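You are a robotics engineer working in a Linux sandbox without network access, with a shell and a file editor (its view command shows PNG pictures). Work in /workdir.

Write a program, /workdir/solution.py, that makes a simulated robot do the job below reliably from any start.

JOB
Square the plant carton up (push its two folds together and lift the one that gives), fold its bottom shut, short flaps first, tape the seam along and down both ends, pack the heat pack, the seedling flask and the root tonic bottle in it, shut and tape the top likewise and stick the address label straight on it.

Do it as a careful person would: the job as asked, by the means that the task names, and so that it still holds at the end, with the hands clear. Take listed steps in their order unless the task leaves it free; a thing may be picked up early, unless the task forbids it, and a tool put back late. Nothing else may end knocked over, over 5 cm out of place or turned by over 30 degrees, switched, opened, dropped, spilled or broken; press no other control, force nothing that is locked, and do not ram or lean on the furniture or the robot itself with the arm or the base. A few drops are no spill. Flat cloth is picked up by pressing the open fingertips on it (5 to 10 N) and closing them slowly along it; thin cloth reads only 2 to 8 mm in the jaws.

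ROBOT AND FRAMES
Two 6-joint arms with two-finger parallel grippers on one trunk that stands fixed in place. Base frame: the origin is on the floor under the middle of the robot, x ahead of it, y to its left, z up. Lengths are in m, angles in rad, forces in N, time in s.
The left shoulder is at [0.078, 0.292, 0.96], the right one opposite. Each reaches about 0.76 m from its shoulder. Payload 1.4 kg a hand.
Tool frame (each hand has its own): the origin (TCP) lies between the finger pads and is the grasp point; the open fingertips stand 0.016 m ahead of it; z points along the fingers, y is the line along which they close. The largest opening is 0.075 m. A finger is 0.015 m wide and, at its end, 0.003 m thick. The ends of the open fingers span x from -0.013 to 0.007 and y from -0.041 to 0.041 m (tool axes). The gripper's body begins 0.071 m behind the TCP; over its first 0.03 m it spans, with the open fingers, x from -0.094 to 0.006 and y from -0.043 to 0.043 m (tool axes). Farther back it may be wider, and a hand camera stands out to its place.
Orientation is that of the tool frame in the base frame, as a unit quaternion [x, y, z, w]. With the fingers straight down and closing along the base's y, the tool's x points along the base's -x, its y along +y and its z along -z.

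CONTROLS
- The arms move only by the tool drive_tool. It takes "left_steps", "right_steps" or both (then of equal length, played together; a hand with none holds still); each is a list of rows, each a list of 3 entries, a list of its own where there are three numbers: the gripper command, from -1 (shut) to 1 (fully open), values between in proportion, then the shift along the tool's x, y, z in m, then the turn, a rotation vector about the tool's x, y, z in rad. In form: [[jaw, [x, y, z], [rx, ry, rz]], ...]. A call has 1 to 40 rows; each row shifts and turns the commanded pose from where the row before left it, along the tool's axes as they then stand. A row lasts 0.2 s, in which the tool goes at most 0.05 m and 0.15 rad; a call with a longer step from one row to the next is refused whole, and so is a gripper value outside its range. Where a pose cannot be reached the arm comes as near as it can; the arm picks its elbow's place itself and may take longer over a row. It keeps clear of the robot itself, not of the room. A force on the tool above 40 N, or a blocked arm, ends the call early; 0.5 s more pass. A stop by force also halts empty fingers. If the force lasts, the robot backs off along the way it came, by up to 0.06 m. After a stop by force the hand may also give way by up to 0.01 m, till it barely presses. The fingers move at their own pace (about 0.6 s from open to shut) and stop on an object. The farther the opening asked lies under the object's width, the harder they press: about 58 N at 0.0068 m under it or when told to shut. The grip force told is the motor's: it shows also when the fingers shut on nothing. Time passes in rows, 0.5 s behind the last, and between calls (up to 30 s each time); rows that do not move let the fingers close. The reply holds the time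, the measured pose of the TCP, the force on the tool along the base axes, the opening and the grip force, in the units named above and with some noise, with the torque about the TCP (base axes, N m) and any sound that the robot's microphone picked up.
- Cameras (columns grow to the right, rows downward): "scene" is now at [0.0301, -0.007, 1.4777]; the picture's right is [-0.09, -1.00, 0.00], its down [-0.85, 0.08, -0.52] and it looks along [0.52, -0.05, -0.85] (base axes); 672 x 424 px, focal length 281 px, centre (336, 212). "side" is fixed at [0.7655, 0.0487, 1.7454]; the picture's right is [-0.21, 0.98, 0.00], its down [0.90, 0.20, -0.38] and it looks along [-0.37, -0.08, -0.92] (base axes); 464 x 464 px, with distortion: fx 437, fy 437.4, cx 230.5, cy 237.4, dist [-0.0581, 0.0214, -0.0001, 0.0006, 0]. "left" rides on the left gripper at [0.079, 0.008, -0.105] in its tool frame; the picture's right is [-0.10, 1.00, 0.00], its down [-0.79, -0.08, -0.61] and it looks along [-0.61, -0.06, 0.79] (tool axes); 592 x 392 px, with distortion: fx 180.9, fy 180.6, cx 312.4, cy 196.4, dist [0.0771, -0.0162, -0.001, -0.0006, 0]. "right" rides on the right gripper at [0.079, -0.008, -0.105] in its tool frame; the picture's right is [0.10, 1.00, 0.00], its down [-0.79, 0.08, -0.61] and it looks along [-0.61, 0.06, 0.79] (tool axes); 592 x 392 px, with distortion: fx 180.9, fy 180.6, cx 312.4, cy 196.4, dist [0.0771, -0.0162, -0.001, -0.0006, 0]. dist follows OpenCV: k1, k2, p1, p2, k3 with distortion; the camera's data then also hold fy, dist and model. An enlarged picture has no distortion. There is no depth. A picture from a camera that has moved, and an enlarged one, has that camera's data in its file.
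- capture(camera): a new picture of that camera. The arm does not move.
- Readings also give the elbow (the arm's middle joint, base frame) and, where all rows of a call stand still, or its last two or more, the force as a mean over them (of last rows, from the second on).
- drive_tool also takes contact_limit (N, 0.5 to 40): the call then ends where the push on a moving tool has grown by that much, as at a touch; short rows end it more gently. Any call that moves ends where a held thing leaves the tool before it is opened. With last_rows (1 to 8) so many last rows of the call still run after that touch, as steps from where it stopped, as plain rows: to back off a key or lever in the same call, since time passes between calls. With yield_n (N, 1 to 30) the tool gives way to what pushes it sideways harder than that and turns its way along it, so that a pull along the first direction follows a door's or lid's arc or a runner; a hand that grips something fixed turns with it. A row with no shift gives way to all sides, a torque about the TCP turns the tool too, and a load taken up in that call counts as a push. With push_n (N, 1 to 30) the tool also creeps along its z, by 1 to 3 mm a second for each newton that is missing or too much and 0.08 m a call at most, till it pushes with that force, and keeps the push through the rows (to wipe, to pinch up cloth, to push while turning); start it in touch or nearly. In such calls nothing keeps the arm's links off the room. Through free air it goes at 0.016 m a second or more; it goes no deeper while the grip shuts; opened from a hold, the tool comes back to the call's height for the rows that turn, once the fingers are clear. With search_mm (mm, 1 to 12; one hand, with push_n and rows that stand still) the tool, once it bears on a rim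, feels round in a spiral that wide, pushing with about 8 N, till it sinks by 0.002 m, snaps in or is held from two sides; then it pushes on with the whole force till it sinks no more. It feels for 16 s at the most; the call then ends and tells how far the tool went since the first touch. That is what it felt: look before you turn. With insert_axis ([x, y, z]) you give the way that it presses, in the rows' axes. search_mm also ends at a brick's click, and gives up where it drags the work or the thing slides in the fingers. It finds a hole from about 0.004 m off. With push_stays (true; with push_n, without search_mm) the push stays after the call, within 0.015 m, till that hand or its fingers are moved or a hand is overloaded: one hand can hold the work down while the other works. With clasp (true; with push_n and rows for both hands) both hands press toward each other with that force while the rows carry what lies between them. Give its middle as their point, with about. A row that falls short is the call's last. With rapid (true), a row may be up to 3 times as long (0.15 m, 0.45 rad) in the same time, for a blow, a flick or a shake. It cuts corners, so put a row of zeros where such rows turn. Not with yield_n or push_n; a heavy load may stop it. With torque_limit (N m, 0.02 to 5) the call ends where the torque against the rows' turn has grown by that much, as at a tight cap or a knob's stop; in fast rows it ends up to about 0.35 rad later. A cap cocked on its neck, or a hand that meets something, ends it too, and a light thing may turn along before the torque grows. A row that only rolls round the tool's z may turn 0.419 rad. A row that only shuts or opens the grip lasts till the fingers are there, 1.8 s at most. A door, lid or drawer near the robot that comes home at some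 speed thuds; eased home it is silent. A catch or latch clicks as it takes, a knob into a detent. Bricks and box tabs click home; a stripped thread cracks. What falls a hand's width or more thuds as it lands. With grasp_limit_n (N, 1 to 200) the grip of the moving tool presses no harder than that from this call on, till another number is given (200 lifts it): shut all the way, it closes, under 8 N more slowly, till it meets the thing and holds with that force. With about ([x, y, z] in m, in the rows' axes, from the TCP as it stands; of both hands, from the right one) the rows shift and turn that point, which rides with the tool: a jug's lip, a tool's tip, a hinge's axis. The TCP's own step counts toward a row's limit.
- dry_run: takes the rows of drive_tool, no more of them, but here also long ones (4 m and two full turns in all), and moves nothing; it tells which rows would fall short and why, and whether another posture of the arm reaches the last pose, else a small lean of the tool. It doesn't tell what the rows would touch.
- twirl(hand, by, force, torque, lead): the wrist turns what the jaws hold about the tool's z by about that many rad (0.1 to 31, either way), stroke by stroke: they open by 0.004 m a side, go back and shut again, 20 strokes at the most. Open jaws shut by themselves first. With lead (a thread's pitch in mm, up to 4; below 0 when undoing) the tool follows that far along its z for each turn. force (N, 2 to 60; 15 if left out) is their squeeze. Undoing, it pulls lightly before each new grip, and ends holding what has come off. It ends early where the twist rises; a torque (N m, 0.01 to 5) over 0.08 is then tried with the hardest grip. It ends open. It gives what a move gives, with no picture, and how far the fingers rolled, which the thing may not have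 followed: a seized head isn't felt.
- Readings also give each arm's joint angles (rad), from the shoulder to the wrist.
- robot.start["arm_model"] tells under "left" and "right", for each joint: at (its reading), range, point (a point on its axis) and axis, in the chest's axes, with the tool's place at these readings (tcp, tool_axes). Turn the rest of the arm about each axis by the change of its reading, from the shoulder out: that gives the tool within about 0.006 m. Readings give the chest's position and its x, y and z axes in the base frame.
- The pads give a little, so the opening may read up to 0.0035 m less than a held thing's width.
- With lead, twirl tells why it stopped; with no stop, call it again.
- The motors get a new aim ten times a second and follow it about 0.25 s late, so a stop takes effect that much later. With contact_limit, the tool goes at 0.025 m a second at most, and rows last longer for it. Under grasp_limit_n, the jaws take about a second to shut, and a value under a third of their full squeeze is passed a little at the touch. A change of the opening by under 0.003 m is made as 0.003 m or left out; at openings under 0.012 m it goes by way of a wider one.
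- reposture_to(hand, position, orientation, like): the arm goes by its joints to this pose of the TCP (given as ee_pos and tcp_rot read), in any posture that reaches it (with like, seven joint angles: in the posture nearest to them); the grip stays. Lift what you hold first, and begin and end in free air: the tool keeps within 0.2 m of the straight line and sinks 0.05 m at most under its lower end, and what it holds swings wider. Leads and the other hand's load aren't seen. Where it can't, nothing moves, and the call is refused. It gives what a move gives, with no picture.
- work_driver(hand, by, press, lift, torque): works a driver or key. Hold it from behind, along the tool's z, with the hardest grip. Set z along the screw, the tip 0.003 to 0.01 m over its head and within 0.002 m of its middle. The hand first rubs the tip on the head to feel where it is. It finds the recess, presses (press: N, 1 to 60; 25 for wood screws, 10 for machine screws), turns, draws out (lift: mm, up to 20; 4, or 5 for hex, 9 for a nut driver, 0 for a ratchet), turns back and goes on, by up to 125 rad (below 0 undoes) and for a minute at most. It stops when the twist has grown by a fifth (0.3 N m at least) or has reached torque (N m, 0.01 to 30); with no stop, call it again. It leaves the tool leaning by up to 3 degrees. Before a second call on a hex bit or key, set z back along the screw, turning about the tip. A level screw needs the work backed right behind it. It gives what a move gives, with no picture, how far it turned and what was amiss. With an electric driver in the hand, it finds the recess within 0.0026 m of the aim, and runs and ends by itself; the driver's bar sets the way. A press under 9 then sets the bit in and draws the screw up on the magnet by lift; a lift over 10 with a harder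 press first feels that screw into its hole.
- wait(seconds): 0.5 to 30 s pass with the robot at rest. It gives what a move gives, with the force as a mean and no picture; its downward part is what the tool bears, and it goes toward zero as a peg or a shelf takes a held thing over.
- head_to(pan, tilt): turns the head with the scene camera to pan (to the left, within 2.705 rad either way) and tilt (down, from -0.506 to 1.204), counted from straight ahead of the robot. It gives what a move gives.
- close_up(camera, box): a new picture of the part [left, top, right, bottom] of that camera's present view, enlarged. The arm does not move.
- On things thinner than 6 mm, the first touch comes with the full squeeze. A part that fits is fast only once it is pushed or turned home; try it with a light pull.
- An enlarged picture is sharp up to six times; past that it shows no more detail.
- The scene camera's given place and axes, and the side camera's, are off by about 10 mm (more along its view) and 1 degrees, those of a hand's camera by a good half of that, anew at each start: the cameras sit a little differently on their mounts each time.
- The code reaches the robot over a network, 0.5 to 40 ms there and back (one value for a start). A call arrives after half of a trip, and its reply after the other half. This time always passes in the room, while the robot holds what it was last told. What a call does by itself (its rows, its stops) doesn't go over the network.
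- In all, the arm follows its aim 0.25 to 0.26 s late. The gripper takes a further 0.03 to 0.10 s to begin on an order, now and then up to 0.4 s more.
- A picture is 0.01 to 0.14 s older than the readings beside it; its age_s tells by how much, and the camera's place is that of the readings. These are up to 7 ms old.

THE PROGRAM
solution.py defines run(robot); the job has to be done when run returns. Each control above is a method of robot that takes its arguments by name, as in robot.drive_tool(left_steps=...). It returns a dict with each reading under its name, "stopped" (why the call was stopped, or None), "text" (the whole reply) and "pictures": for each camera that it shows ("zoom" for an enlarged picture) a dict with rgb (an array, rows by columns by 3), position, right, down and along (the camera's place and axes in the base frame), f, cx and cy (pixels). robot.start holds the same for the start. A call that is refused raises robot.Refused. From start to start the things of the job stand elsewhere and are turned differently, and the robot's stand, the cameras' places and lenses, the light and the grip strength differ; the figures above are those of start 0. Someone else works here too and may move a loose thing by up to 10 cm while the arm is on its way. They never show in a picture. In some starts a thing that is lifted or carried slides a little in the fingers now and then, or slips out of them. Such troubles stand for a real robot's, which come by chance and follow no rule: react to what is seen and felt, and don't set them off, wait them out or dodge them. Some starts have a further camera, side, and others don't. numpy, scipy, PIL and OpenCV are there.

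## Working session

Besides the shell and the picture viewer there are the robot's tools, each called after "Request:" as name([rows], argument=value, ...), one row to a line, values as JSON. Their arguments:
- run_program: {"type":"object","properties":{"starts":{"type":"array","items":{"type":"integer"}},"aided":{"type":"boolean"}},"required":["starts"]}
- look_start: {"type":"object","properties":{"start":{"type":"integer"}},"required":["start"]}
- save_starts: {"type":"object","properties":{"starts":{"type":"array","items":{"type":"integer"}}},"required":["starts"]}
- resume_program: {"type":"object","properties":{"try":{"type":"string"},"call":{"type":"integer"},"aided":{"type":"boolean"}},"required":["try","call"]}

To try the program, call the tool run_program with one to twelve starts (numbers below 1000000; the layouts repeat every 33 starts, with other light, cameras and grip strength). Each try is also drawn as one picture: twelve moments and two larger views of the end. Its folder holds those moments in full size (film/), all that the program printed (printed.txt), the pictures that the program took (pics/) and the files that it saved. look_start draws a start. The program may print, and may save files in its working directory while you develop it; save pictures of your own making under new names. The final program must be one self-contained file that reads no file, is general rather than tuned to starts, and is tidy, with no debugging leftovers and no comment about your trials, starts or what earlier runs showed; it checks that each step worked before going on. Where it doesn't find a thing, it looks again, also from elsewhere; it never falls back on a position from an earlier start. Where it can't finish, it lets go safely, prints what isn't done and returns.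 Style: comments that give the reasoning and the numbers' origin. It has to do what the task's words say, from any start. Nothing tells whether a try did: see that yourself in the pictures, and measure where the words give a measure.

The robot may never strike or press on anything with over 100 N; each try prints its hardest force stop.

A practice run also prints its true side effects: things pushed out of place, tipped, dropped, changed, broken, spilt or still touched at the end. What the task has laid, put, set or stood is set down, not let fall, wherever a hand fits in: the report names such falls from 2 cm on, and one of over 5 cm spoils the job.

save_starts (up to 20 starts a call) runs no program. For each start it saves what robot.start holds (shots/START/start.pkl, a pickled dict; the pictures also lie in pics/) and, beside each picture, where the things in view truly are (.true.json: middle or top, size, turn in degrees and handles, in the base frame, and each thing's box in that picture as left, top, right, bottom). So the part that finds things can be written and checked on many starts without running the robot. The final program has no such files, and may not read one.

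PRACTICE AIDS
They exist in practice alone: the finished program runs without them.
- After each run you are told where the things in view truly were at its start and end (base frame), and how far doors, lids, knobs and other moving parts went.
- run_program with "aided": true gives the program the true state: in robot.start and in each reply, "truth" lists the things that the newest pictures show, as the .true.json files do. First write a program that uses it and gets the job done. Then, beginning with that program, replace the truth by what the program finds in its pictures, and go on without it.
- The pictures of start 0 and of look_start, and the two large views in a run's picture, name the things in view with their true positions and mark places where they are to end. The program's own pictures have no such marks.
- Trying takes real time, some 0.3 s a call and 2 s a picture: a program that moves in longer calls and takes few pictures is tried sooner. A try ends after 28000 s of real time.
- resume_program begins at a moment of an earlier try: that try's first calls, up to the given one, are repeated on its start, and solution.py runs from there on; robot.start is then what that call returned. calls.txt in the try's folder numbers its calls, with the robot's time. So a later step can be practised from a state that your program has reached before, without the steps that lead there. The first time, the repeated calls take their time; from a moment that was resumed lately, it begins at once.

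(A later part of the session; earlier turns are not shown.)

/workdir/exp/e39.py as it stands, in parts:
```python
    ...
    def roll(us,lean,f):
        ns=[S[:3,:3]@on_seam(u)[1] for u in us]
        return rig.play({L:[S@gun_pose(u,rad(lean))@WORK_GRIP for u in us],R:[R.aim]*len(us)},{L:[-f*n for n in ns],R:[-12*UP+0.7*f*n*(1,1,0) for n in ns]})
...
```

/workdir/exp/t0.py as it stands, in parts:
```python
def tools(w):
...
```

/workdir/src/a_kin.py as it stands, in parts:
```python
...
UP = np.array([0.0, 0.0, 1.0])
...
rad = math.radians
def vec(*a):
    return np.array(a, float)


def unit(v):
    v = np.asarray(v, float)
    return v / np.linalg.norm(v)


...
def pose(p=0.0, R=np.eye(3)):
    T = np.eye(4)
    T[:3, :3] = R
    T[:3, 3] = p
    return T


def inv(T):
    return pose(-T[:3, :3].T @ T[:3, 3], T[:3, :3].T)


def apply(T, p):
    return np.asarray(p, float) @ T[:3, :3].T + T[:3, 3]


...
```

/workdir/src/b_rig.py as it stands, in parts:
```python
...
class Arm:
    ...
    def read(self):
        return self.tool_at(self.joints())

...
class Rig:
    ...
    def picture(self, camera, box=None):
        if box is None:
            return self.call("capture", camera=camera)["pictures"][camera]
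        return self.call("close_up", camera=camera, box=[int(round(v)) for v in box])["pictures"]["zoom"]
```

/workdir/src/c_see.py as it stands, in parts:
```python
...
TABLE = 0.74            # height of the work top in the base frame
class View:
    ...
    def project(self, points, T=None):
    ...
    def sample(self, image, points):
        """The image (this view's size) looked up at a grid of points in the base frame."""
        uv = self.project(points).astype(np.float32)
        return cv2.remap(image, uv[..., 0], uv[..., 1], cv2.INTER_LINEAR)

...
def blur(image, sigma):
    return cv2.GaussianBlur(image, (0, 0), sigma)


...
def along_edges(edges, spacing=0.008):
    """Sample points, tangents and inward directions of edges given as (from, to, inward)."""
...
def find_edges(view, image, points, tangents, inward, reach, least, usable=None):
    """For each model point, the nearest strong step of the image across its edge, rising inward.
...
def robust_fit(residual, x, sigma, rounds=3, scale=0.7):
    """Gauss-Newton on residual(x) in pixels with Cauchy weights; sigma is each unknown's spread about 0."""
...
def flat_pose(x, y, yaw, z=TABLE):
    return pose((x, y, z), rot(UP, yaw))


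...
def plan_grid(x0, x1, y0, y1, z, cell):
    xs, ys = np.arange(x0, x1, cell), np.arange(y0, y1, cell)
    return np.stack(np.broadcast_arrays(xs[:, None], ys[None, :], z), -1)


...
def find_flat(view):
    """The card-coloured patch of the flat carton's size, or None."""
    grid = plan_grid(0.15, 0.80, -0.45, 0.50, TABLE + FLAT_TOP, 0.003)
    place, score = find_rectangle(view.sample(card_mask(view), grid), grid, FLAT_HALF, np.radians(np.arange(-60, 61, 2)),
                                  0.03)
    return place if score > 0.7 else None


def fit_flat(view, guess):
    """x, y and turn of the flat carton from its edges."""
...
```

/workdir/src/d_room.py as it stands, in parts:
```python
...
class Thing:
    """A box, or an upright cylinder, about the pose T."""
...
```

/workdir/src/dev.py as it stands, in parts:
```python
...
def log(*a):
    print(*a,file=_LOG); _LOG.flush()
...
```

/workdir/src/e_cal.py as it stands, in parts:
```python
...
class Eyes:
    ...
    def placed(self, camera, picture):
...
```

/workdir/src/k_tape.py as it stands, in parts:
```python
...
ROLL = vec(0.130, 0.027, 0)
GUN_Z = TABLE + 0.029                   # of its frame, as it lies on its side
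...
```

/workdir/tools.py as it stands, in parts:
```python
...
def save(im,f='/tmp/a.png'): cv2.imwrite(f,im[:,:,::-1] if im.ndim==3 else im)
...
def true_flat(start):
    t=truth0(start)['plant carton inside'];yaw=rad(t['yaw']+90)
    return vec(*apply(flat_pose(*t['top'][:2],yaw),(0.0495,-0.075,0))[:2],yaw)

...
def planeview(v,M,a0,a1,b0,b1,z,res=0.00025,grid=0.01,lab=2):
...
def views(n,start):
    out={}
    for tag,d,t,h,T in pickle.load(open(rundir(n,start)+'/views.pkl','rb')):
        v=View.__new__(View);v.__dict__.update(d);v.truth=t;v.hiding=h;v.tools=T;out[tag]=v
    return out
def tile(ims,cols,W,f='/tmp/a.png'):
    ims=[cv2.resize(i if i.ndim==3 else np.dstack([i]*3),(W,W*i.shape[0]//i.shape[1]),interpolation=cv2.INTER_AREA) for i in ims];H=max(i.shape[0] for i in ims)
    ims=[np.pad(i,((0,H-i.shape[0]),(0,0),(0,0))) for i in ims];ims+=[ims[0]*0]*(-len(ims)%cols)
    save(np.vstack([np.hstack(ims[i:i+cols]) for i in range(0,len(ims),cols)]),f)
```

View /tmp/a.png

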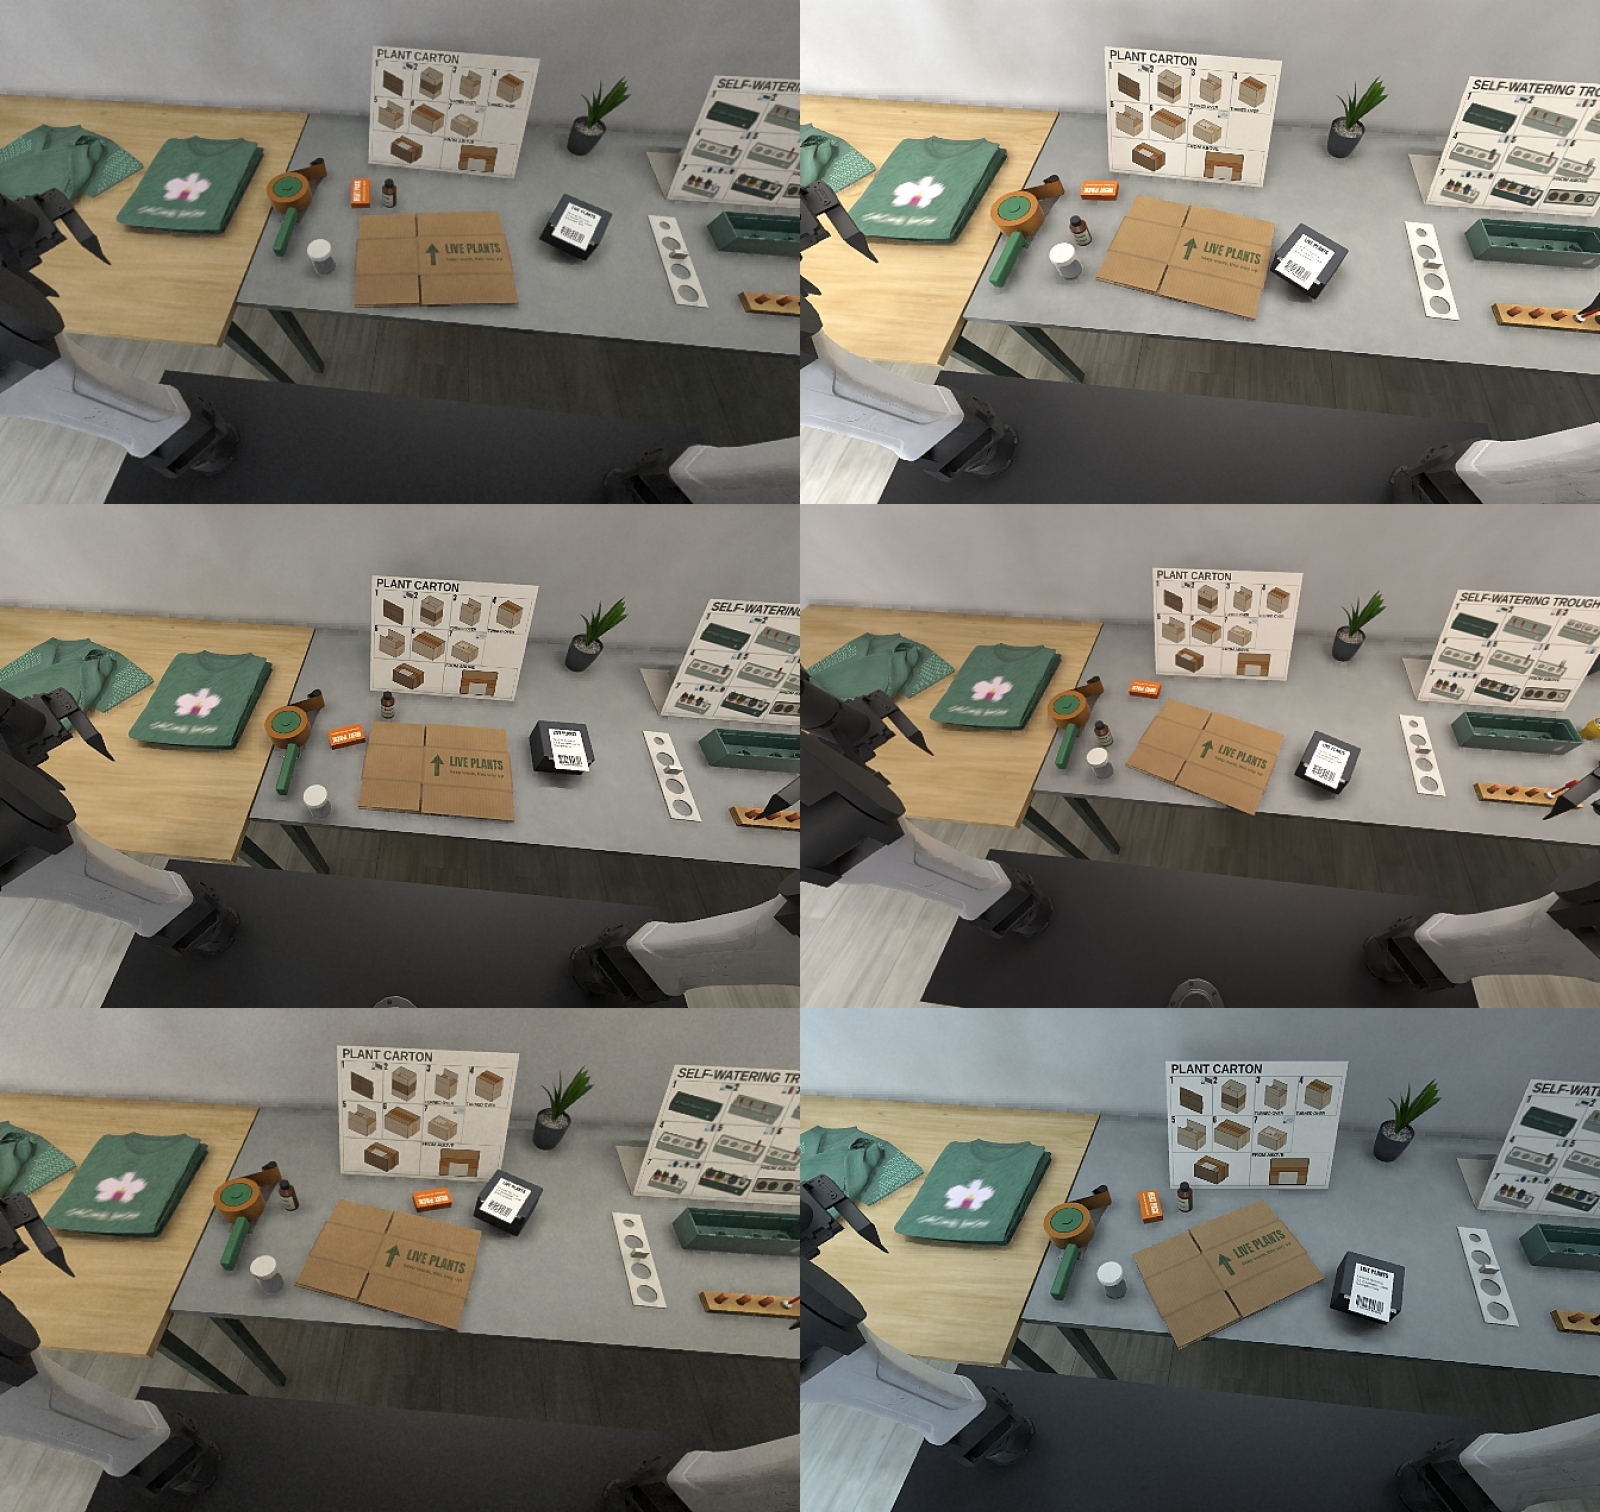

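```bash
cd /workdir; rm -f /tmp/a.png /tmp/b.png; sed -i '1a for _f in ("/tmp/a.png","/tmp/b.png"):\n    if os.path.exists(_f): os.remove(_f)' tools.py; python3 - <<'EOF'
exec(open('/workdir/tools.py').read())
V={s:views(83,s) for s in (22,3,9)}
tile([v.get(p+k,v['flat']).rgb for s,v in V.items() for p in (('h ','hz ') if s==22 else ('h ',)) for k in ('flask','bottle','heat pack','gun','label') ],5,330)
EOF
```

```text
(no output)
```

View /tmp/a.png

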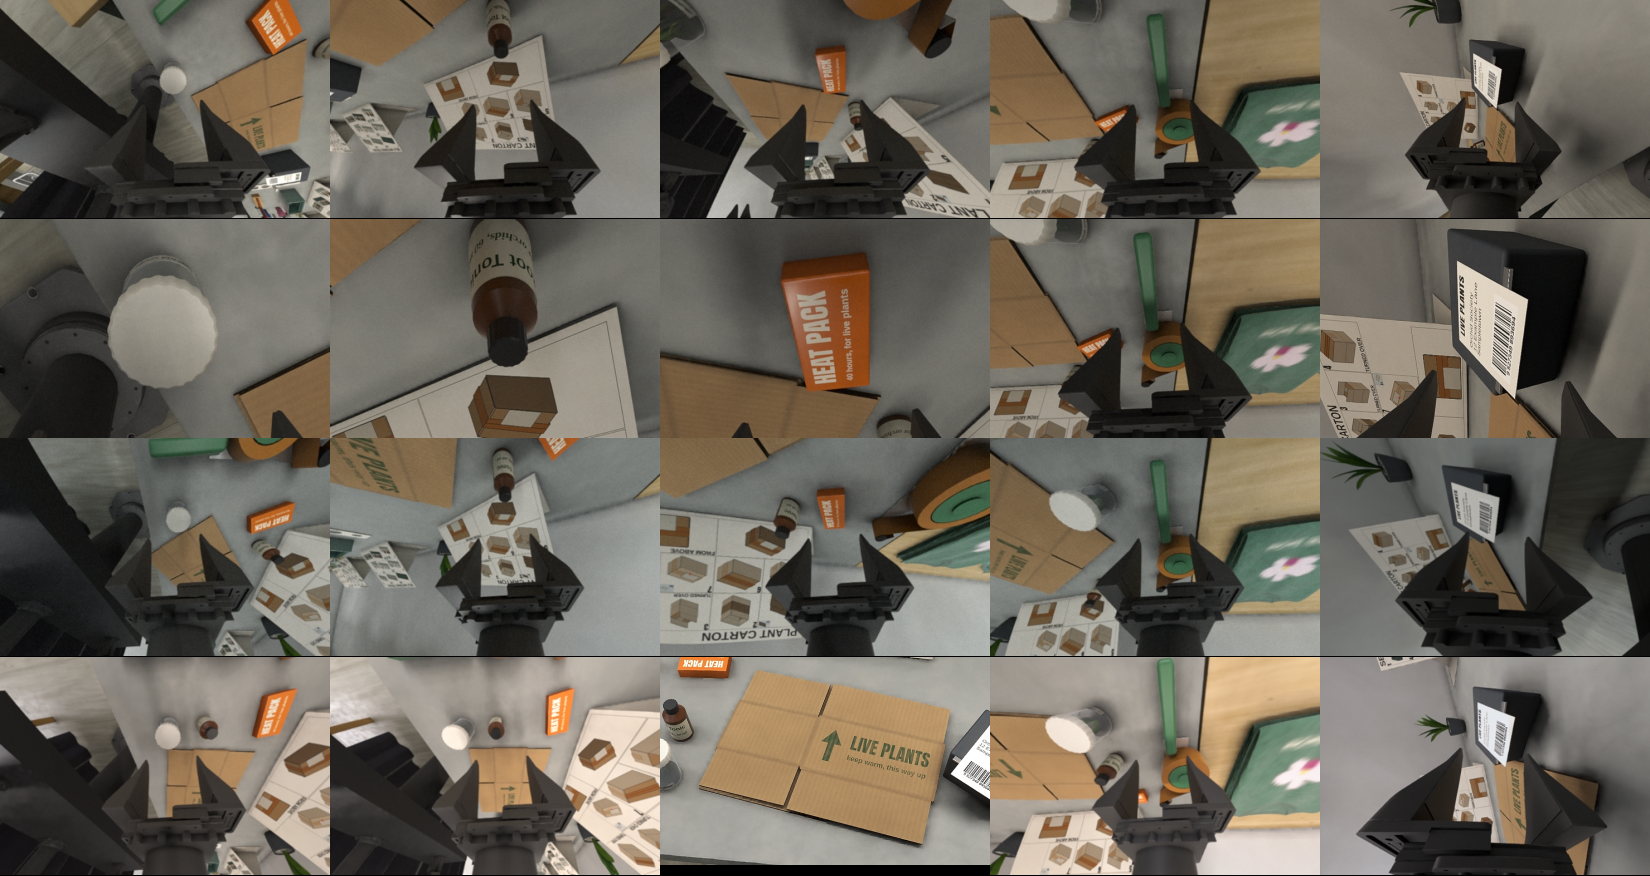

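```bash
cd /workdir; python3 - <<'EOF'
exec(open('/workdir/tools.py').read())
V=views(83,22);ims=[]
t=V['wide'].truth
def vertical(v,p,half,h):
    d=unit((p-v.T[:3,3])*(1,1,0));M=pose(p,np.column_stack([np.cross(d,UP),-UP,d]));return planeview(v,M,-half,half,-h,0.02,0,0.00025)
for k,n in(('flask','seedling flask'),('bottle','root tonic bottle')):
    ims.append(vertical(V['z '+k],vec(*t[n]['centre'][:2],TABLE),0.04,0.13))
ims.append(vertical(V['hz bottle'],vec(*t[n]['centre'][:2],TABLE),0.04,0.13))
g=t['green tape gun'];print(g);G=flat_pose(*g['handles'][0][:2],rad(g['yaw']),GUN_Z)
a=planeview(V['z gun'],G,-0.08,0.26,-0.06,0.1,0.015,0.00033,0.02,1)
b=planeview(V['hz gun'],G,-0.08,0.26,-0.06,0.1,0.015,0.00033,0.02,1)
top=np.hstack(ims);W=a.shape[1]
save(np.vstack([np.pad(top,((0,0),(0,W-top.shape[1]),(0,0))),a,b]))
print(V['hz gun'].T[:3,3],V['z gun'].T[:3,3],V['hz bottle'].T[:3,3],t['root tonic bottle'],t['seedling flask'],t['label feeder'])
EOF
```

```text
{'name': 'green tape gun', 'centre': [0.507, 0.329, 0.769], 'size': [0.307, 0.125, 0.058], 'yaw': 2.0, 'tilt': 0, 'foot_top_z': [0.74, 0.798], 'handles': [[0.414, 0.308, 0.769]]}
[0.3678 0.319  0.9436] [0.0299 0.0061 1.4819] [0.5155 0.1477 0.9374] {'name': 'root tonic bottle', 'centre': [0.64, 0.088, 0.781], 'size': [0.038, 0.038, 0.082], 'yaw': -117.0, 'tilt': 0, 'foot_top_z': [0.74, 0.822]} {'name': 'seedling flask', 'centre': [0.333, 0.211, 0.779], 'size': [0.053, 0.053, 0.079], 'yaw': 162.0, 'tilt': 0, 'foot_top_z': [0.74, 0.819]} {'name': 'label feeder', 'centre': [0.539, -0.36, 0.777], 'size': [0.12, 0.118, 0.075], 'yaw': -90.0, 'tilt': 0, 'foot_top_z': [0.74, 0.815]}
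```

View /tmp/a.png

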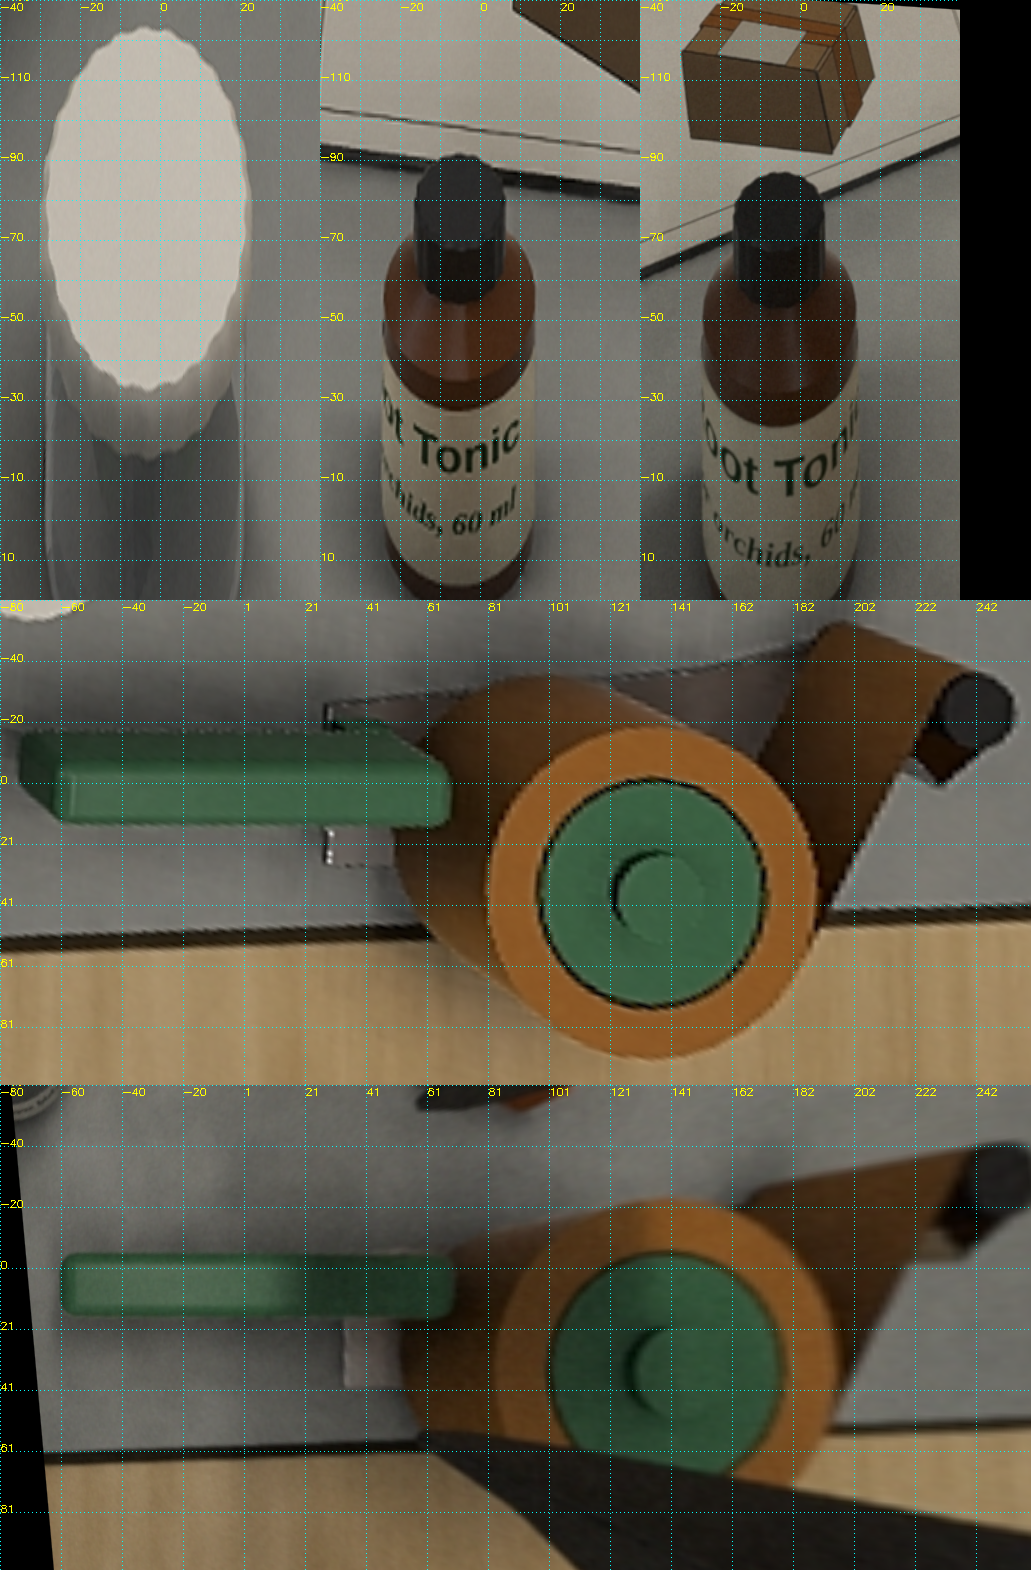

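```bash
cd /workdir; cat src/f_carton.py | sed -n 1,157p
```

```text
# ---------------------------------------------------------------- the carton

END, SIDE_WALL, RIM = LENGTH / 2 + BOARD, WIDTH / 2 + BOARD, HEIGHT / 2 + BOARD / 2     # outer half sizes when shut
TOP, BOTTOM = 1, -1
FRONT, RIGHT, BACK, LEFT = range(4)
LYING = np.column_stack([EY, UP, EX])       # the carton's axes as it lies at first, its bottom toward the robot


class Carton:
    """Four walls hinged into a loop, with a flap at each end of each.

    T is its middle: x along the long walls, y from the front wall to the back wall, z toward the top flaps.
    angle is 0 when flat and a right angle when square; flaps[end] holds how far each flap is folded in.
    """

    def __init__(self, R, xy, angle=math.pi / 2, flaps=None):
        self.angle = angle
        self.flaps = {TOP: np.zeros(4), BOTTOM: np.zeros(4)} if flaps is None else {e: f.copy() for e, f in flaps.items()}
        self.T = pose((*xy[:2], 0.0), R)
        self.T[2, 3] = TABLE - self.plates()[..., 2].min()

    def hinges(self):
        """The four creases between the walls, from the left fold round by the front wall."""
        rise = WIDTH / 2 * vec(-math.cos(self.angle), math.sin(self.angle), 0)
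        return np.array([s * LENGTH / 2 * EX + r * rise for s, r in ((1, -1), (-1, -1), (-1, 1), (1, 1))])

    def plates(self):
        """The eight corners of each wall and flap."""
        hinges, out = self.hinges(), []
        for i in range(4):
            a, b = hinges[i], hinges[(i + 1) % 4]
            along = unit(b - a)
            normal = vec(-along[1], along[0], 0)
            short = BOARD * (i % 2)                     # the short flaps hinge one board lower, and are longer
            ends = np.array([a, b]) + BOARD / 2 * normal
            out.append((ends, -(HEIGHT / 2 - short) * UP, (HEIGHT - 2 * short) * UP, normal))
            for end in (TOP, BOTTOM):
                c, s = math.cos(self.flaps[end][i]), math.sin(self.flaps[end][i])
                out.append((ends + 0.003 * np.array([along, -along]), end * (HEIGHT / 2 - short) * UP,
                            (FLAP + short) * (end * c * UP - s * normal), c * normal + end * s * UP))
        ends, start, reach, normal = (np.array(a) for a in zip(*out))
        corner = (ends[:, :, None, None] + start[:, None, None, None] + vec(0, 1)[:, None, None] * reach[:, None, None, None]
                  + vec(-1, 1)[:, None] * BOARD / 2 * normal[:, None, None, None])
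        return apply(self.T, corner.reshape(12, 8, 3))

    def gaps(self, balls, but=None):
        """Each ball's distance from the nearest wall or flap, leaving out the flap but (its wall and end)."""
        plates = self.plates()
        if but is not None:
            plates = np.delete(plates, 3 * but[0] + (1 if but[1] == TOP else 2), 0)
        axes = np.stack([plates[:, i] - plates[:, 0] for i in (4, 2, 1)], 1)
        size = np.linalg.norm(axes, axis=2)
        p = np.einsum("pij,pbj->pbi", axes / size[..., None], balls[:, :3] - plates.mean(1)[:, None])
        return np.linalg.norm(np.maximum(np.abs(p) - size[:, None] / 2, 0), axis=2).min(0) - balls[:, 3]

    def upper_end(self):
        return TOP if self.T[2, 2] > 0 else BOTTOM

    def moved(self, T):
        """The same carton with its middle at T, on the table or not."""
        other = copy.copy(self)
        other.T = T
        return other

    def changed(self, shift=(0, 0), turn=0.0, angle=0.0):
        return Carton(rot(UP, turn) @ self.T[:3, :3], self.T[:2, 3] + shift, self.angle + angle, self.flaps)

    def hull(self):
        p = apply(inv(self.T), self.plates().reshape(-1, 3))
        return Thing(self.T @ pose((p.max(0) + p.min(0)) / 2), (p.max(0) - p.min(0)) / 2)

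    def as_flat(self):
        """While it lies on its front wall: the frame that it would have if it fell flat."""
        R = self.T[:3, :3] @ LYING.T
        p = apply(self.T, self.hinges()[0]) - FLAT_HALF[1] * R[:, 1]
        return pose((*p[:2], TABLE), R)


def lying(C, angle):
    """The carton opened by angle from its flat place C."""
    return Carton(C[:3, :3] @ LYING, apply(C, (0, WIDTH / 2 * (1 - math.cos(angle)), 0)), angle)


def covered(view, balls, margin):
    """The pixels that these balls may hide."""
    mask = np.zeros(view.rgb.shape[:2], np.uint8)
    depth = apply(inv(view.T), balls[:, :3])[:, 2]
    for uv, d, r in zip(view.project(balls[:, :3]), depth, balls[:, 3]):
        if d > 0.02 and np.abs(uv).max() < 5000:
            cv2.circle(mask, (int(uv[0]), int(uv[1])), int(view.f[0] * (r + margin) / d), 1, -1)
    return mask > 0


def card_evidence(view, arms):
    """1 where the picture shows card, lit or shaded, -1 where not, and 0 where an arm may hide it."""
    h, s, v = hsv_of(view.rgb)
    card = np.clip((s - 0.33) / 0.1, -1, 1)
    card = np.minimum(card, np.clip((16 - np.abs(h - 31)) / 4, -1, 1))
    card = np.minimum(card, np.clip((v - 0.05) / 0.03, -1, 1))
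    card[(s > 0.76) & (v > 0.4)] = -1       # the heat pack's orange
    card[covered(view, arms, 0.03) & (card < 0)] = 0
    return card


def outline(view, plates, shrink=1):
    mask = np.zeros((int(view.size[1]) // shrink, int(view.size[0]) // shrink), np.uint8)
    for uv in view.project(plates):
        points = np.round(((uv + 0.5) / shrink - 0.5) * 16).astype(np.int32)
        cv2.fillConvexPoly(mask, cv2.convexHull(points), 1, cv2.LINE_8, 4)
    return mask


def climb(score, x, steps, rounds):
    """Pattern search: try each step both ways, then halve the steps."""
    x, steps = np.array(x, float), np.array(steps, float)
    best = score(x)
    for _ in range(rounds):
        for _ in range(12):
            before = best
            for step in steps:
                for sign in (1, -1):
                    value = score(x + sign * step)
                    if value > best:
                        x, best = x + sign * step, value
                        break
            if best == before:
                break
        steps = steps / 2
    return x, best


def fit_carton(view, hidden, guess, shear=False, far=False):
    """The carton whose outline covers most card, and the share of that outline that shows card."""
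    evidence = card_evidence(view, hidden)

    def made(x):
        return guess.changed(x[:2], x[2], x[3])

    def scorer(shrink):
        small = cv2.resize(evidence, None, fx=1 / shrink, fy=1 / shrink, interpolation=cv2.INTER_AREA)
        return lambda x: float(small[:int(view.size[1]) // shrink, :int(view.size[0]) // shrink]
                               [outline(view, made(x).plates(), shrink) > 0].sum())

    along = guess.T[:2, 0]
    steps = [(0.01, 0, 0, 0), (0, 0.01, 0, 0), (0, 0, 0.08, 0)]
    if shear:       # either long wall may be the one that is best seen
        steps += [(0, 0, 0, 0.1), (*(0.0075 * along), 0, 0.1), (*(-0.0075 * along), 0, 0.1)]
    starts = [np.zeros(4)]
    if far:
        starts += [vec(a, b, 0, 0) for a in (-0.07, 0, 0.07) for b in (-0.07, 0, 0.07) if a or b]
    coarse = scorer(1 if far else 2)
    x = max((climb(coarse, x, steps, 2) for x in starts), key=lambda r: r[1])[0]
    carton = made(climb(scorer(1), x, np.array(steps) / 4, 3)[0])
    seen = evidence[(outline(view, carton.plates()) > 0) & (evidence != 0)]
    return carton, (np.mean(seen > 0) if len(seen) > 300 else 0.0)
```

```bash
cd /workdir; cat > src/f_things.py <<'EOF'


# ------------------------------------------------------------ the other things

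def ramp(value, off, on):
    return np.clip((value - off) / (on - off), 0, 1)


def relative_hsv(view, grid):
    """Hue, saturation and value with the work top, as seen at these points, for neutral grey of value 1."""
    rgb = blur(view.rgb.astype(np.float32), 0.7) + 1
    seen = view.sample(rgb, grid).reshape(-1, 3)
    seen = seen[seen.min(1) > 0.72 * seen.max(1) + 0.5]
    if len(seen) < 30:
        seen = rgb.reshape(-1, 3)
    seen = seen[seen[:, 1] >= 0.55 * np.percentile(seen[:, 1], 70)]
    return cv2.split(cv2.cvtColor(rgb / np.median(seen, 0), cv2.COLOR_RGB2HSV))
EOF
cat > exp/v2.py <<'EOF'
exec(open('tools.py').read())
S={}
def add(k,v,hsv,P):
    P=np.array(P)[None];a=np.array([v.sample(c,P)[0] for c in hsv]);a=a[:,a[2]>0]
    if a.size: S.setdefault(k,[]).append(np.median(a,1))
ring=lambda r,z,c=(0,0):np.array([(c[0]+r*math.cos(a),c[1]+r*math.sin(a),z) for a in np.arange(24)*math.pi/12])
for s in (4,9,22,28,32,3):
    V=views(83,s);t={}
    for v in V.values(): t.update(v.truth)
    off=V['flat'];f=fit_flat(off,find_flat(V['wide']));C=true_flat(s);D=flat_pose(*f)@inv(flat_pose(*C));print(s,f-C)
    for tag,v in V.items():
        k=tag.split(' ',1)[-1]
        n={'flask':'seedling flask','bottle':'root tonic bottle','heat pack':'heat pack','gun':'green tape gun','label':'address label'}.get(k)
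        if n is None: continue
        o=t[n];T=D@flat_pose(*(o['handles'][0] if k=='gun' else o['centre'])[:2],rad(o['yaw']),o['centre'][2])
        hsv=relative_hsv(v,plan_grid(T[0,3]-0.12,T[0,3]+0.12,T[1,3]-0.12,T[1,3]+0.12,TABLE,0.004));c=tag[0]
        if k=='flask': add(c+' cap',v,hsv,apply(T,ring(0.012,0.0395)))
        if k=='bottle': add(c+' bcap',v,hsv,apply(T,ring(0.005,0.041)));add(c+' shoulder',v,hsv,apply(T,ring(0.0155,0.019)))
        if k=='heat pack': add(c+' pack',v,hsv,apply(T,[(a,b,0.011) for a in(-.04,-.02,0,.02,.04) for b in(-.02,-.005,.02)]))
        if k=='gun': add(c+' handle',v,hsv,apply(T,[(a,0,0.017) for a in(-.04,-.02,0,.02,.04)]));add(c+' roll',v,hsv,apply(T,ring(0.046,0.025,ROLL)));add(c+' hub',v,hsv,apply(T,ring(0.025,0.025,ROLL)))
        if k=='label': add(c+' label',v,hsv,apply(T,[(a,b,0) for a in(-.033,.033) for b in(-.04,0,.04)]));add(c+' feeder',v,hsv,apply(T,[(a,b,0) for a in(-.047,.047) for b in(-.01,0.02,.05)]))
    v=V['flat'];add('card',v,relative_hsv(v,plan_grid(.35,.7,-.3,.3,TABLE,.004)),apply(flat_pose(*f),ring(0.1,0.012)))
for k in sorted(S,key=lambda k:k[2:]): a=np.array(S[k]);print('%-12s'%k,len(a),' '.join('%s %.2f-%.2f'%(n,a[:,i].min(),a[:,i].max()) for i,n in enumerate('hsv')))
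EOF
python3 exp/v2.py
```

```text
4 [-0.005  -0.0064 -0.0024]
9 [-0.0095  0.0084 -0.0026]
22 [-0.0004  0.0043  0.0052]
28 [ 0.0089 -0.0046 -0.0041]
32 [-0.0095  0.0047  0.0159]
3 [ 0.0096 -0.0035 -0.0017]
z bcap       6 h 225.12-244.45 s 0.05-0.06 v 0.36-0.45
h bcap       12 h 237.22-311.24 s 0.03-0.05 v 0.26-0.33
z cap        6 h 15.87-23.00 s 0.01-0.05 v 1.57-1.65
h cap        12 h 16.42-340.54 s 0.02-0.05 v 1.19-1.57
z feeder     6 h 222.50-227.68 s 0.07-0.13 v 0.56-0.60
h feeder     10 h 214.02-227.22 s 0.06-0.14 v 0.44-0.62
z handle     5 h 138.13-143.22 s 0.31-0.37 v 0.82-0.89
h handle     8 h 137.44-140.97 s 0.24-0.29 v 0.97-1.03
z hub        5 h 138.74-142.96 s 0.36-0.39 v 0.81-0.87
h hub        8 h 136.45-142.53 s 0.35-0.39 v 0.70-0.87
z label      6 h 17.82-338.26 s 0.01-0.05 v 1.67-1.83
h label      10 h 15.79-319.95 s 0.01-0.07 v 1.39-1.87
z pack       6 h 24.23-25.46 s 0.78-0.86 v 1.51-1.62
h pack       6 h 21.99-23.19 s 0.74-0.82 v 1.20-1.57
card         6 h 30.10-32.39 s 0.41-0.42 v 1.05-1.07
z roll       5 h 28.65-30.10 s 0.66-0.71 v 1.18-1.26
h roll       8 h 27.08-29.06 s 0.62-0.68 v 0.86-0.99
z shoulder   6 h 20.28-21.83 s 0.40-0.49 v 0.52-0.58
h shoulder   12 h 17.54-121.77 s 0.06-0.46 v 0.42-0.64
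```

```bash
cd /workdir; cat > src/f_things.py <<'EOF'


# ------------------------------------------------------------ the other things
# Each is known by a few parts of one colour, given in its own frame; sizes and colours were measured in
# enlarged pictures. The gun's frame lies in its handle: x toward the roller, y toward the side of the roll.

HALF = {"heat pack": (0.045, 0.025, 0.011), "flask": (0.0265, 0.0265, 0.0395), "bottle": (0.019, 0.019, 0.041),
        "label": (0.057, 0.038, 0.0005)}
ITEMS = ("flask", "bottle", "heat pack")
ROLL = vec(0.130, 0.027, 0)
FRAME_Z = {"gun": TABLE + 0.029, "label": TABLE + 0.075, **{name: TABLE + HALF[name][2] for name in ITEMS}}
FEEDER = Thing(pose((0.026, 0, -0.0375)), (0.059, 0.06, 0.0375))        # in the label's frame, whose -x end overhangs


def disc(middle, radius, half_height):
    return Thing(pose(middle), (radius, radius, half_height), True)


# (colour, shape, whether its outline is sharp enough to measure by)
PARTS = {"heat pack": [("orange", Thing(pose(), HALF["heat pack"]), True)],
         "flask": [("white", disc((0, 0, 0.0345), 0.0258, 0.005), True)],
         "bottle": [("dark", disc((0, 0, 0.0345), 0.0115, 0.0065), True), ("brown", disc((0, 0, 0.0125), 0.019, 0.0045), True)],
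         "gun": [("green", Thing(pose((0.003, 0, 0)), (0.0635, 0.0103, 0.0165)), True),
                 ("green", disc(ROLL + 0.025 * UP, 0.037, 0.0), True), ("tape", disc(ROLL, 0.054, 0.025), False)],
         "label": [("white", Thing(pose(), HALF["label"]), True), ("dark", FEEDER, False)]}
YAWS = {"heat pack": np.arange(0, 180, 7.5), "flask": [0], "bottle": [0], "gun": np.arange(-75, 76, 3), "label": np.arange(-75, 76, 5)}


def ramp(value, off, on):
    return np.clip((value - off) / (on - off), 0, 1)


def colour_maps(view, grid):
    """How well each pixel fits each colour, with the work top, as seen at these points, for a grey of value 1."""
    rgb = blur(view.rgb.astype(np.float32), 0.7) + 1
    seen = view.sample(rgb, grid).reshape(-1, 3)
    seen = seen[seen.min(1) > 0.72 * seen.max(1) + 0.5]
    if len(seen) < 30:
        seen = rgb.reshape(-1, 3)
    rgb = rgb / np.median(seen[seen[:, 1] >= 0.55 * np.percentile(seen[:, 1], 70)], 0)
    h, s, v = cv2.split(cv2.cvtColor(rgb, cv2.COLOR_RGB2HSV))
    return {"orange": ramp(h, 29.5, 26.5) * ramp(s, 0.5, 0.7) * ramp(v, 0.35, 0.5),
            "white": ramp(rgb.min(2), 0.95, 1.35),
            "dark": ramp(v, 0.8, 0.55) * ramp(s * v, 0.16, 0.08),
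            "brown": ramp(h, 34, 27) * ramp(s * v, 0.07, 0.14) * ramp(v, 0.95, 0.7),
            "green": ramp(np.abs(h - 140), 45, 25) * ramp(s, 0.1, 0.22),
            "tape": ramp(np.abs(h - 29), 12, 7) * ramp(s, 0.5, 0.6)}


def likely_places(view, maps, name, region, yaws, count, cell=0.003, rim=0.009):
    """Places (x, y, turn) at which the parts' tops show their colours and the rims round them do not, the best first."""
    pad = max(np.linalg.norm(part.T[:2, 3]) + np.linalg.norm(part.half[:2]) for _, part, _ in PARTS[name]) + rim
    n = math.ceil(pad / cell)
    k, grid = np.arange(-n, n + 1) * cell, plan_grid(*(np.asarray(region) + n * cell * vec(-1, 1, -1, 1)), 0.0, cell)
    plans = [view.sample(maps[colour], grid + (FRAME_Z[name] + part.T[2, 3] + part.half[2]) * UP) for colour, part, _ in PARTS[name]]
    scores = []
    for yaw in yaws:
        score = 0.0
        for plan, (_, part, _) in zip(plans, PARTS[name]):
            a = np.abs(math.cos(yaw) * k[:, None] + math.sin(yaw) * k - part.T[0, 3])
            b = np.abs(math.cos(yaw) * k - math.sin(yaw) * k[:, None] - part.T[1, 3])
            out = np.hypot(a, b) - part.half[0] if part.is_round else np.maximum(a - part.half[0], b - part.half[1])
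            inside = np.clip(0.5 - out / cell, 0, 1)
            ring = np.clip(0.5 - (out - rim) / cell, 0, 1) - inside
            score = score + cv2.filter2D(plan, -1, inside / inside.sum() - ring / ring.sum())[n:-n, n:-n]
        scores.append(score)
    best, score, grid, places = np.argmax(scores, 0), np.max(scores, 0), grid[n:-n, n:-n, :2], []
    for _ in range(count):
        at = np.unravel_index(np.argmax(score), score.shape)
        places.append(vec(*grid[at], yaws[best[at]]))
        score[np.linalg.norm(grid - grid[at], axis=2) < 0.02] = -9
    return places


def silhouette(view, T, part):
    """Points along the outline that this convex part shows, with their tangents and inward directions."""
    if part.is_round:
        points = [(math.cos(a), math.sin(a), z) for a in np.arange(20) * math.pi / 10 for z in (-1, 1)]
    else:
        points = [(a, b, z) for a in (-1, 1) for b in (-1, 1) for z in (-1, 1)]
    points = apply(part.T, np.array(points) * part.half)
    ring = points[cv2.convexHull(view.project(apply(T, points)).astype(np.float32), returnPoints=False).ravel()]
    return along_edges([(a, b, unit(part.T[:3, 3] - (a + b) / 2)) for a, b in zip(ring, np.roll(ring, 1, 0))
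                        if np.linalg.norm(a - b) > 0.002], 0.003)


def fit_parts(view, maps, parts, placed, spread):
    """Adjust x, with this spread, until the parts at placed(x) fit the picture.

    Returns the pose and the share of the outline that the picture bears out.
    """
    x = np.zeros(len(spread))
    for reach in (0.006, 0.003, 0.0015):
        T, seen = placed(x), []
        scale = view.f[0] / np.linalg.norm(T[:3, 3] - view.T[:3, 3])
        for colour, part, sharp in parts:
            if sharp:
                points, tangents, inward = silhouette(view, T, part)
                ok, found, normal = find_edges(view, blur(maps[colour], 0.7), apply(T, points), tangents @ T[:3, :3].T,
                                               inward @ T[:3, :3].T, max(1.5, reach * scale), 0.2)
                seen.append((points, found, normal, ok))
        points, found, normal, ok = map(np.concatenate, zip(*seen))
        x = robust_fit(lambda x: np.sum((view.project(apply(placed(x), points)) - found) * normal, 1)[ok],
                       x, spread, scale=max(0.5, reach * scale / 3))
    return placed(x), ok.mean()


def find_thing(view, name, region, yaws=None):
    """The pose of this thing within the region (x from, to, y from, to), and the share of its outline seen."""
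    maps, fits = colour_maps(view, plan_grid(*(np.asarray(region) + vec(-1, 1, -1, 1) * 0.03), TABLE, 0.005)), []
    for place in likely_places(view, maps, name, region, np.radians(YAWS[name] if yaws is None else yaws), 3):
        fits.append(fit_parts(view, maps, PARTS[name], lambda x: flat_pose(*(place + x), FRAME_Z[name]), (0.01, 0.01, 0.15)))
    return max(fits, key=lambda fit: fit[1] + 0.1 * (fit is fits[0]))


def find_table_edge(view):
    """The x of the work top's front edge: where the floor's dark ends."""
    grid = plan_grid(0.18, 0.46, -0.5, 0.3, TABLE, 0.004)
    plan = np.log(view.sample(blur(view.rgb.astype(np.float32), 0.7) + 1, grid)[..., 2] + 1)
    return float(grid[1 + np.argmax(np.median(plan[2:] - plan[:-2], 1)), 0, 0])
EOF
sed -i '/^ITEMS = /d' src/h_square.py; sed -i '/^HALF = /d' src/l_pack.py; sed -i '/^ROLL = /d' src/k_tape.py
cat > exp/v3.py <<'EOF'
exec(open('tools.py').read())
import time
N={'flask':'seedling flask','bottle':'root tonic bottle','heat pack':'heat pack','gun':'green tape gun','label':'address label'}
for s in (4,9,22,28,32,3):
    V=views(83,s);t={}
    for v in V.values(): t.update(v.truth)
    f=fit_flat(V['flat'],find_flat(V['wide']));C=true_flat(s);d=(f-C)[:2]
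    print(s,'edge',find_table_edge(V['wide'])-d[0])
    for k,n in N.items():
        if n not in t: continue
        o=t[n];p=vec(*(o['handles'][0] if k=='gun' else o['centre'])[:2])+d;yaw=o['yaw']+90*(k=='label');line=''
        for tag in ('wide','z '+k,'h '+k,'hz '+k):
            if tag not in V: continue
            t0=time.time()
            T,sh=find_thing(V[tag],k,(0.25,0.8,-0.5,0.6) if tag=='wide' else (p[0]-.12,p[0]+.12,p[1]-.12,p[1]+.12))
            e=(T[:2,3]-p)*1000;a=(math.degrees(math.atan2(T[1,0],T[0,0]))-yaw+90)%180-90
            line+=' | %s %5.1f %5.1f %s %.2f'%(tag[:2],*e,'' if k in('flask','bottle') else '%4.1f'%a,sh)
        print('  %-9s'%k,line,'%.1fs'%(time.time()-t0))
EOF
python3 exp/v3.py
```

```text
4 edge 0.349023531955494
  flask      | wi   2.5   0.8  1.00 | z   -0.1  -0.8  0.80 | h   -0.8   1.6  1.00 | hz  -1.0   1.6  1.00 0.1s
  bottle     | wi  -1.6  -0.4  0.98 | z   -1.2  -0.0  0.85 | h    1.7  -0.1  0.86 | hz   1.8  -0.2  0.78 0.1s
  heat pack  | wi  -3.8  -0.7  3.5 0.73 | z    0.8  -0.2  1.2 0.98 | h   -0.1   1.0 -1.7 0.66 | hz   0.9   1.1 -0.9 0.68 0.1s
  gun        | wi   3.8  -1.0  1.5 1.00 1.4s
  label      | wi   1.8   0.2 -0.1 1.00 | z    1.7   0.2 -0.0 1.00 | h   -2.9  -0.5 -0.1 1.00 | hz  -2.8  -0.4 -0.1 1.00 0.2s
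9 edge 0.30148718163531996
  flask      | wi   0.8   1.5  1.00 | z   -0.0   0.7  0.61 | h   -1.1   1.5  1.00 | hz  -1.1   1.7  1.00 0.0s
  bottle     | wi  -1.1   0.6  0.91 | z   -1.1   0.8  0.90 | h   -2.4   2.3  0.88 | hz  -2.3   2.8  0.88 0.1s
  heat pack  | wi  -3.1   2.3  4.1 0.94 | z  -18.7  -0.6  0.1 0.42 0.1s
  gun        | wi   1.6  -0.2 -0.1 1.00 | z    1.1  -0.1  0.8 0.95 | h    0.2   2.9  0.7 0.80 | hz   0.3   2.9  0.6 0.81 0.9s
  label      | wi   2.9  -0.6  0.7 1.00 | z    2.3  -0.3  0.6 1.00 | h   -1.6   1.6  1.0 0.98 | hz -93.0  24.0 19.0 0.00 0.2s
22 edge 0.30039145969405984
  flask      | wi   1.1   0.2  1.00 | z    0.3  -0.3  0.50 | h    1.4   0.4  0.91 | hz   0.9   0.9  0.41 0.1s
  bottle     | wi  -2.8   0.6  0.97 | z   -1.8   0.6  0.87 | h   -1.7   2.3  0.80 | hz  -1.6   2.2  0.72 0.1s
  heat pack  | wi   1.5   1.2 -0.0 0.98 | z  -17.0  -6.1  0.4 0.47 | h   -0.2  -2.3 -0.3 0.82 | hz   0.1  -1.6 -0.1 0.97 0.1s
  gun        | wi   1.8   0.1  1.5 1.00 | z   -0.3  -0.8  0.8 0.99 | h    0.6   1.8  0.3 0.94 | hz   0.5   1.8  0.3 0.93 0.9s
  label      | wi   1.9   0.5  0.5 1.00 | z    1.4   0.5  0.3 1.00 | h   -0.7  -1.4  0.4 0.98 | hz  -0.5  -0.9  0.5 1.00 0.2s
28 edge 0.34714182321714043
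  flask      | wi   4.5   0.3  1.00 | z    1.3  -1.4  0.61 | h    2.1   2.7  0.78 | hz   1.8   3.2  0.67 0.0s
  bottle     | wi   2.1  -0.7  0.91 | z    0.9  -1.4  0.88 | h   -0.4   4.7  0.88 | hz  -0.2   4.7  0.82 0.1s
  heat pack  | wi   5.9  -5.2 -2.4 0.99 | z  -16.1  -3.4 -0.9 0.43 0.1s
  gun        | wi   6.5  -2.5  1.0 1.00 | z    3.9  -3.5  0.2 0.98 | h   -0.2   4.2 -0.0 0.79 | hz  -0.0   4.5 -0.0 0.79 0.7s
  label      | wi  -1.5   2.3 -1.1 1.00 | z   -2.1   2.4 -1.0 1.00 | h   -0.9  -1.0 -0.7 1.00 | hz  -1.1  -0.9 -0.6 1.00 0.2s
32 edge 0.34951242957701806
  flask      | wi   0.5   0.3  1.00 | z   -1.8  -1.6  0.59 | h    2.0  -0.6  1.00 | hz   1.9  -0.6  1.00 0.1s
  bottle     | wi  -3.7   0.7  0.93 | z  -11.9  -3.7  0.29 | h    0.6   1.4  0.87 | hz   0.2   1.2  0.78 0.1s
  heat pack  | wi   3.7   4.7 -2.2 0.96 | z  -17.0  -1.3  0.1 0.45 0.1s
  gun        | wi   0.8  -1.4  0.3 1.00 | z   -1.2  -1.8  1.0 0.96 0.9s
  label      | wi   2.3   2.0  0.4 1.00 | z    2.2   2.0  0.3 1.00 0.2s
3 edge 0.29839989699117075
  flask      | wi   1.7   1.0  1.00 | z    0.3   0.0  0.63 | h   -3.5   4.3  1.00 | hz  -3.6   4.6  0.96 0.0s
  bottle     | wi  -1.3  -0.2  0.91 | z   -1.5   0.0  0.87 | h    5.0   2.2  0.90 | hz   4.9   2.2  0.80 0.1s
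  heat pack  | wi  -2.0  -0.8 -1.9 0.96 | z    0.4   0.2 -0.4 0.95 | h   -1.1   1.1  2.4 0.75 | hz   4.4   1.7 -0.2 0.83 0.1s
  gun        | wi   3.4  -1.2  0.4 1.00 | z    1.2  -1.6  0.5 0.99 | h   -3.0   4.8  0.1 0.81 | hz  -3.1   4.8  0.1 0.81 0.7s
  label      | wi   1.5  -0.2 -0.3 1.00 | z    1.1  -0.1 -0.3 0.99 | h   -3.8  -0.3 -0.2 1.00 | hz  -3.3  -0.1 -0.1 0.97 0.2s
```

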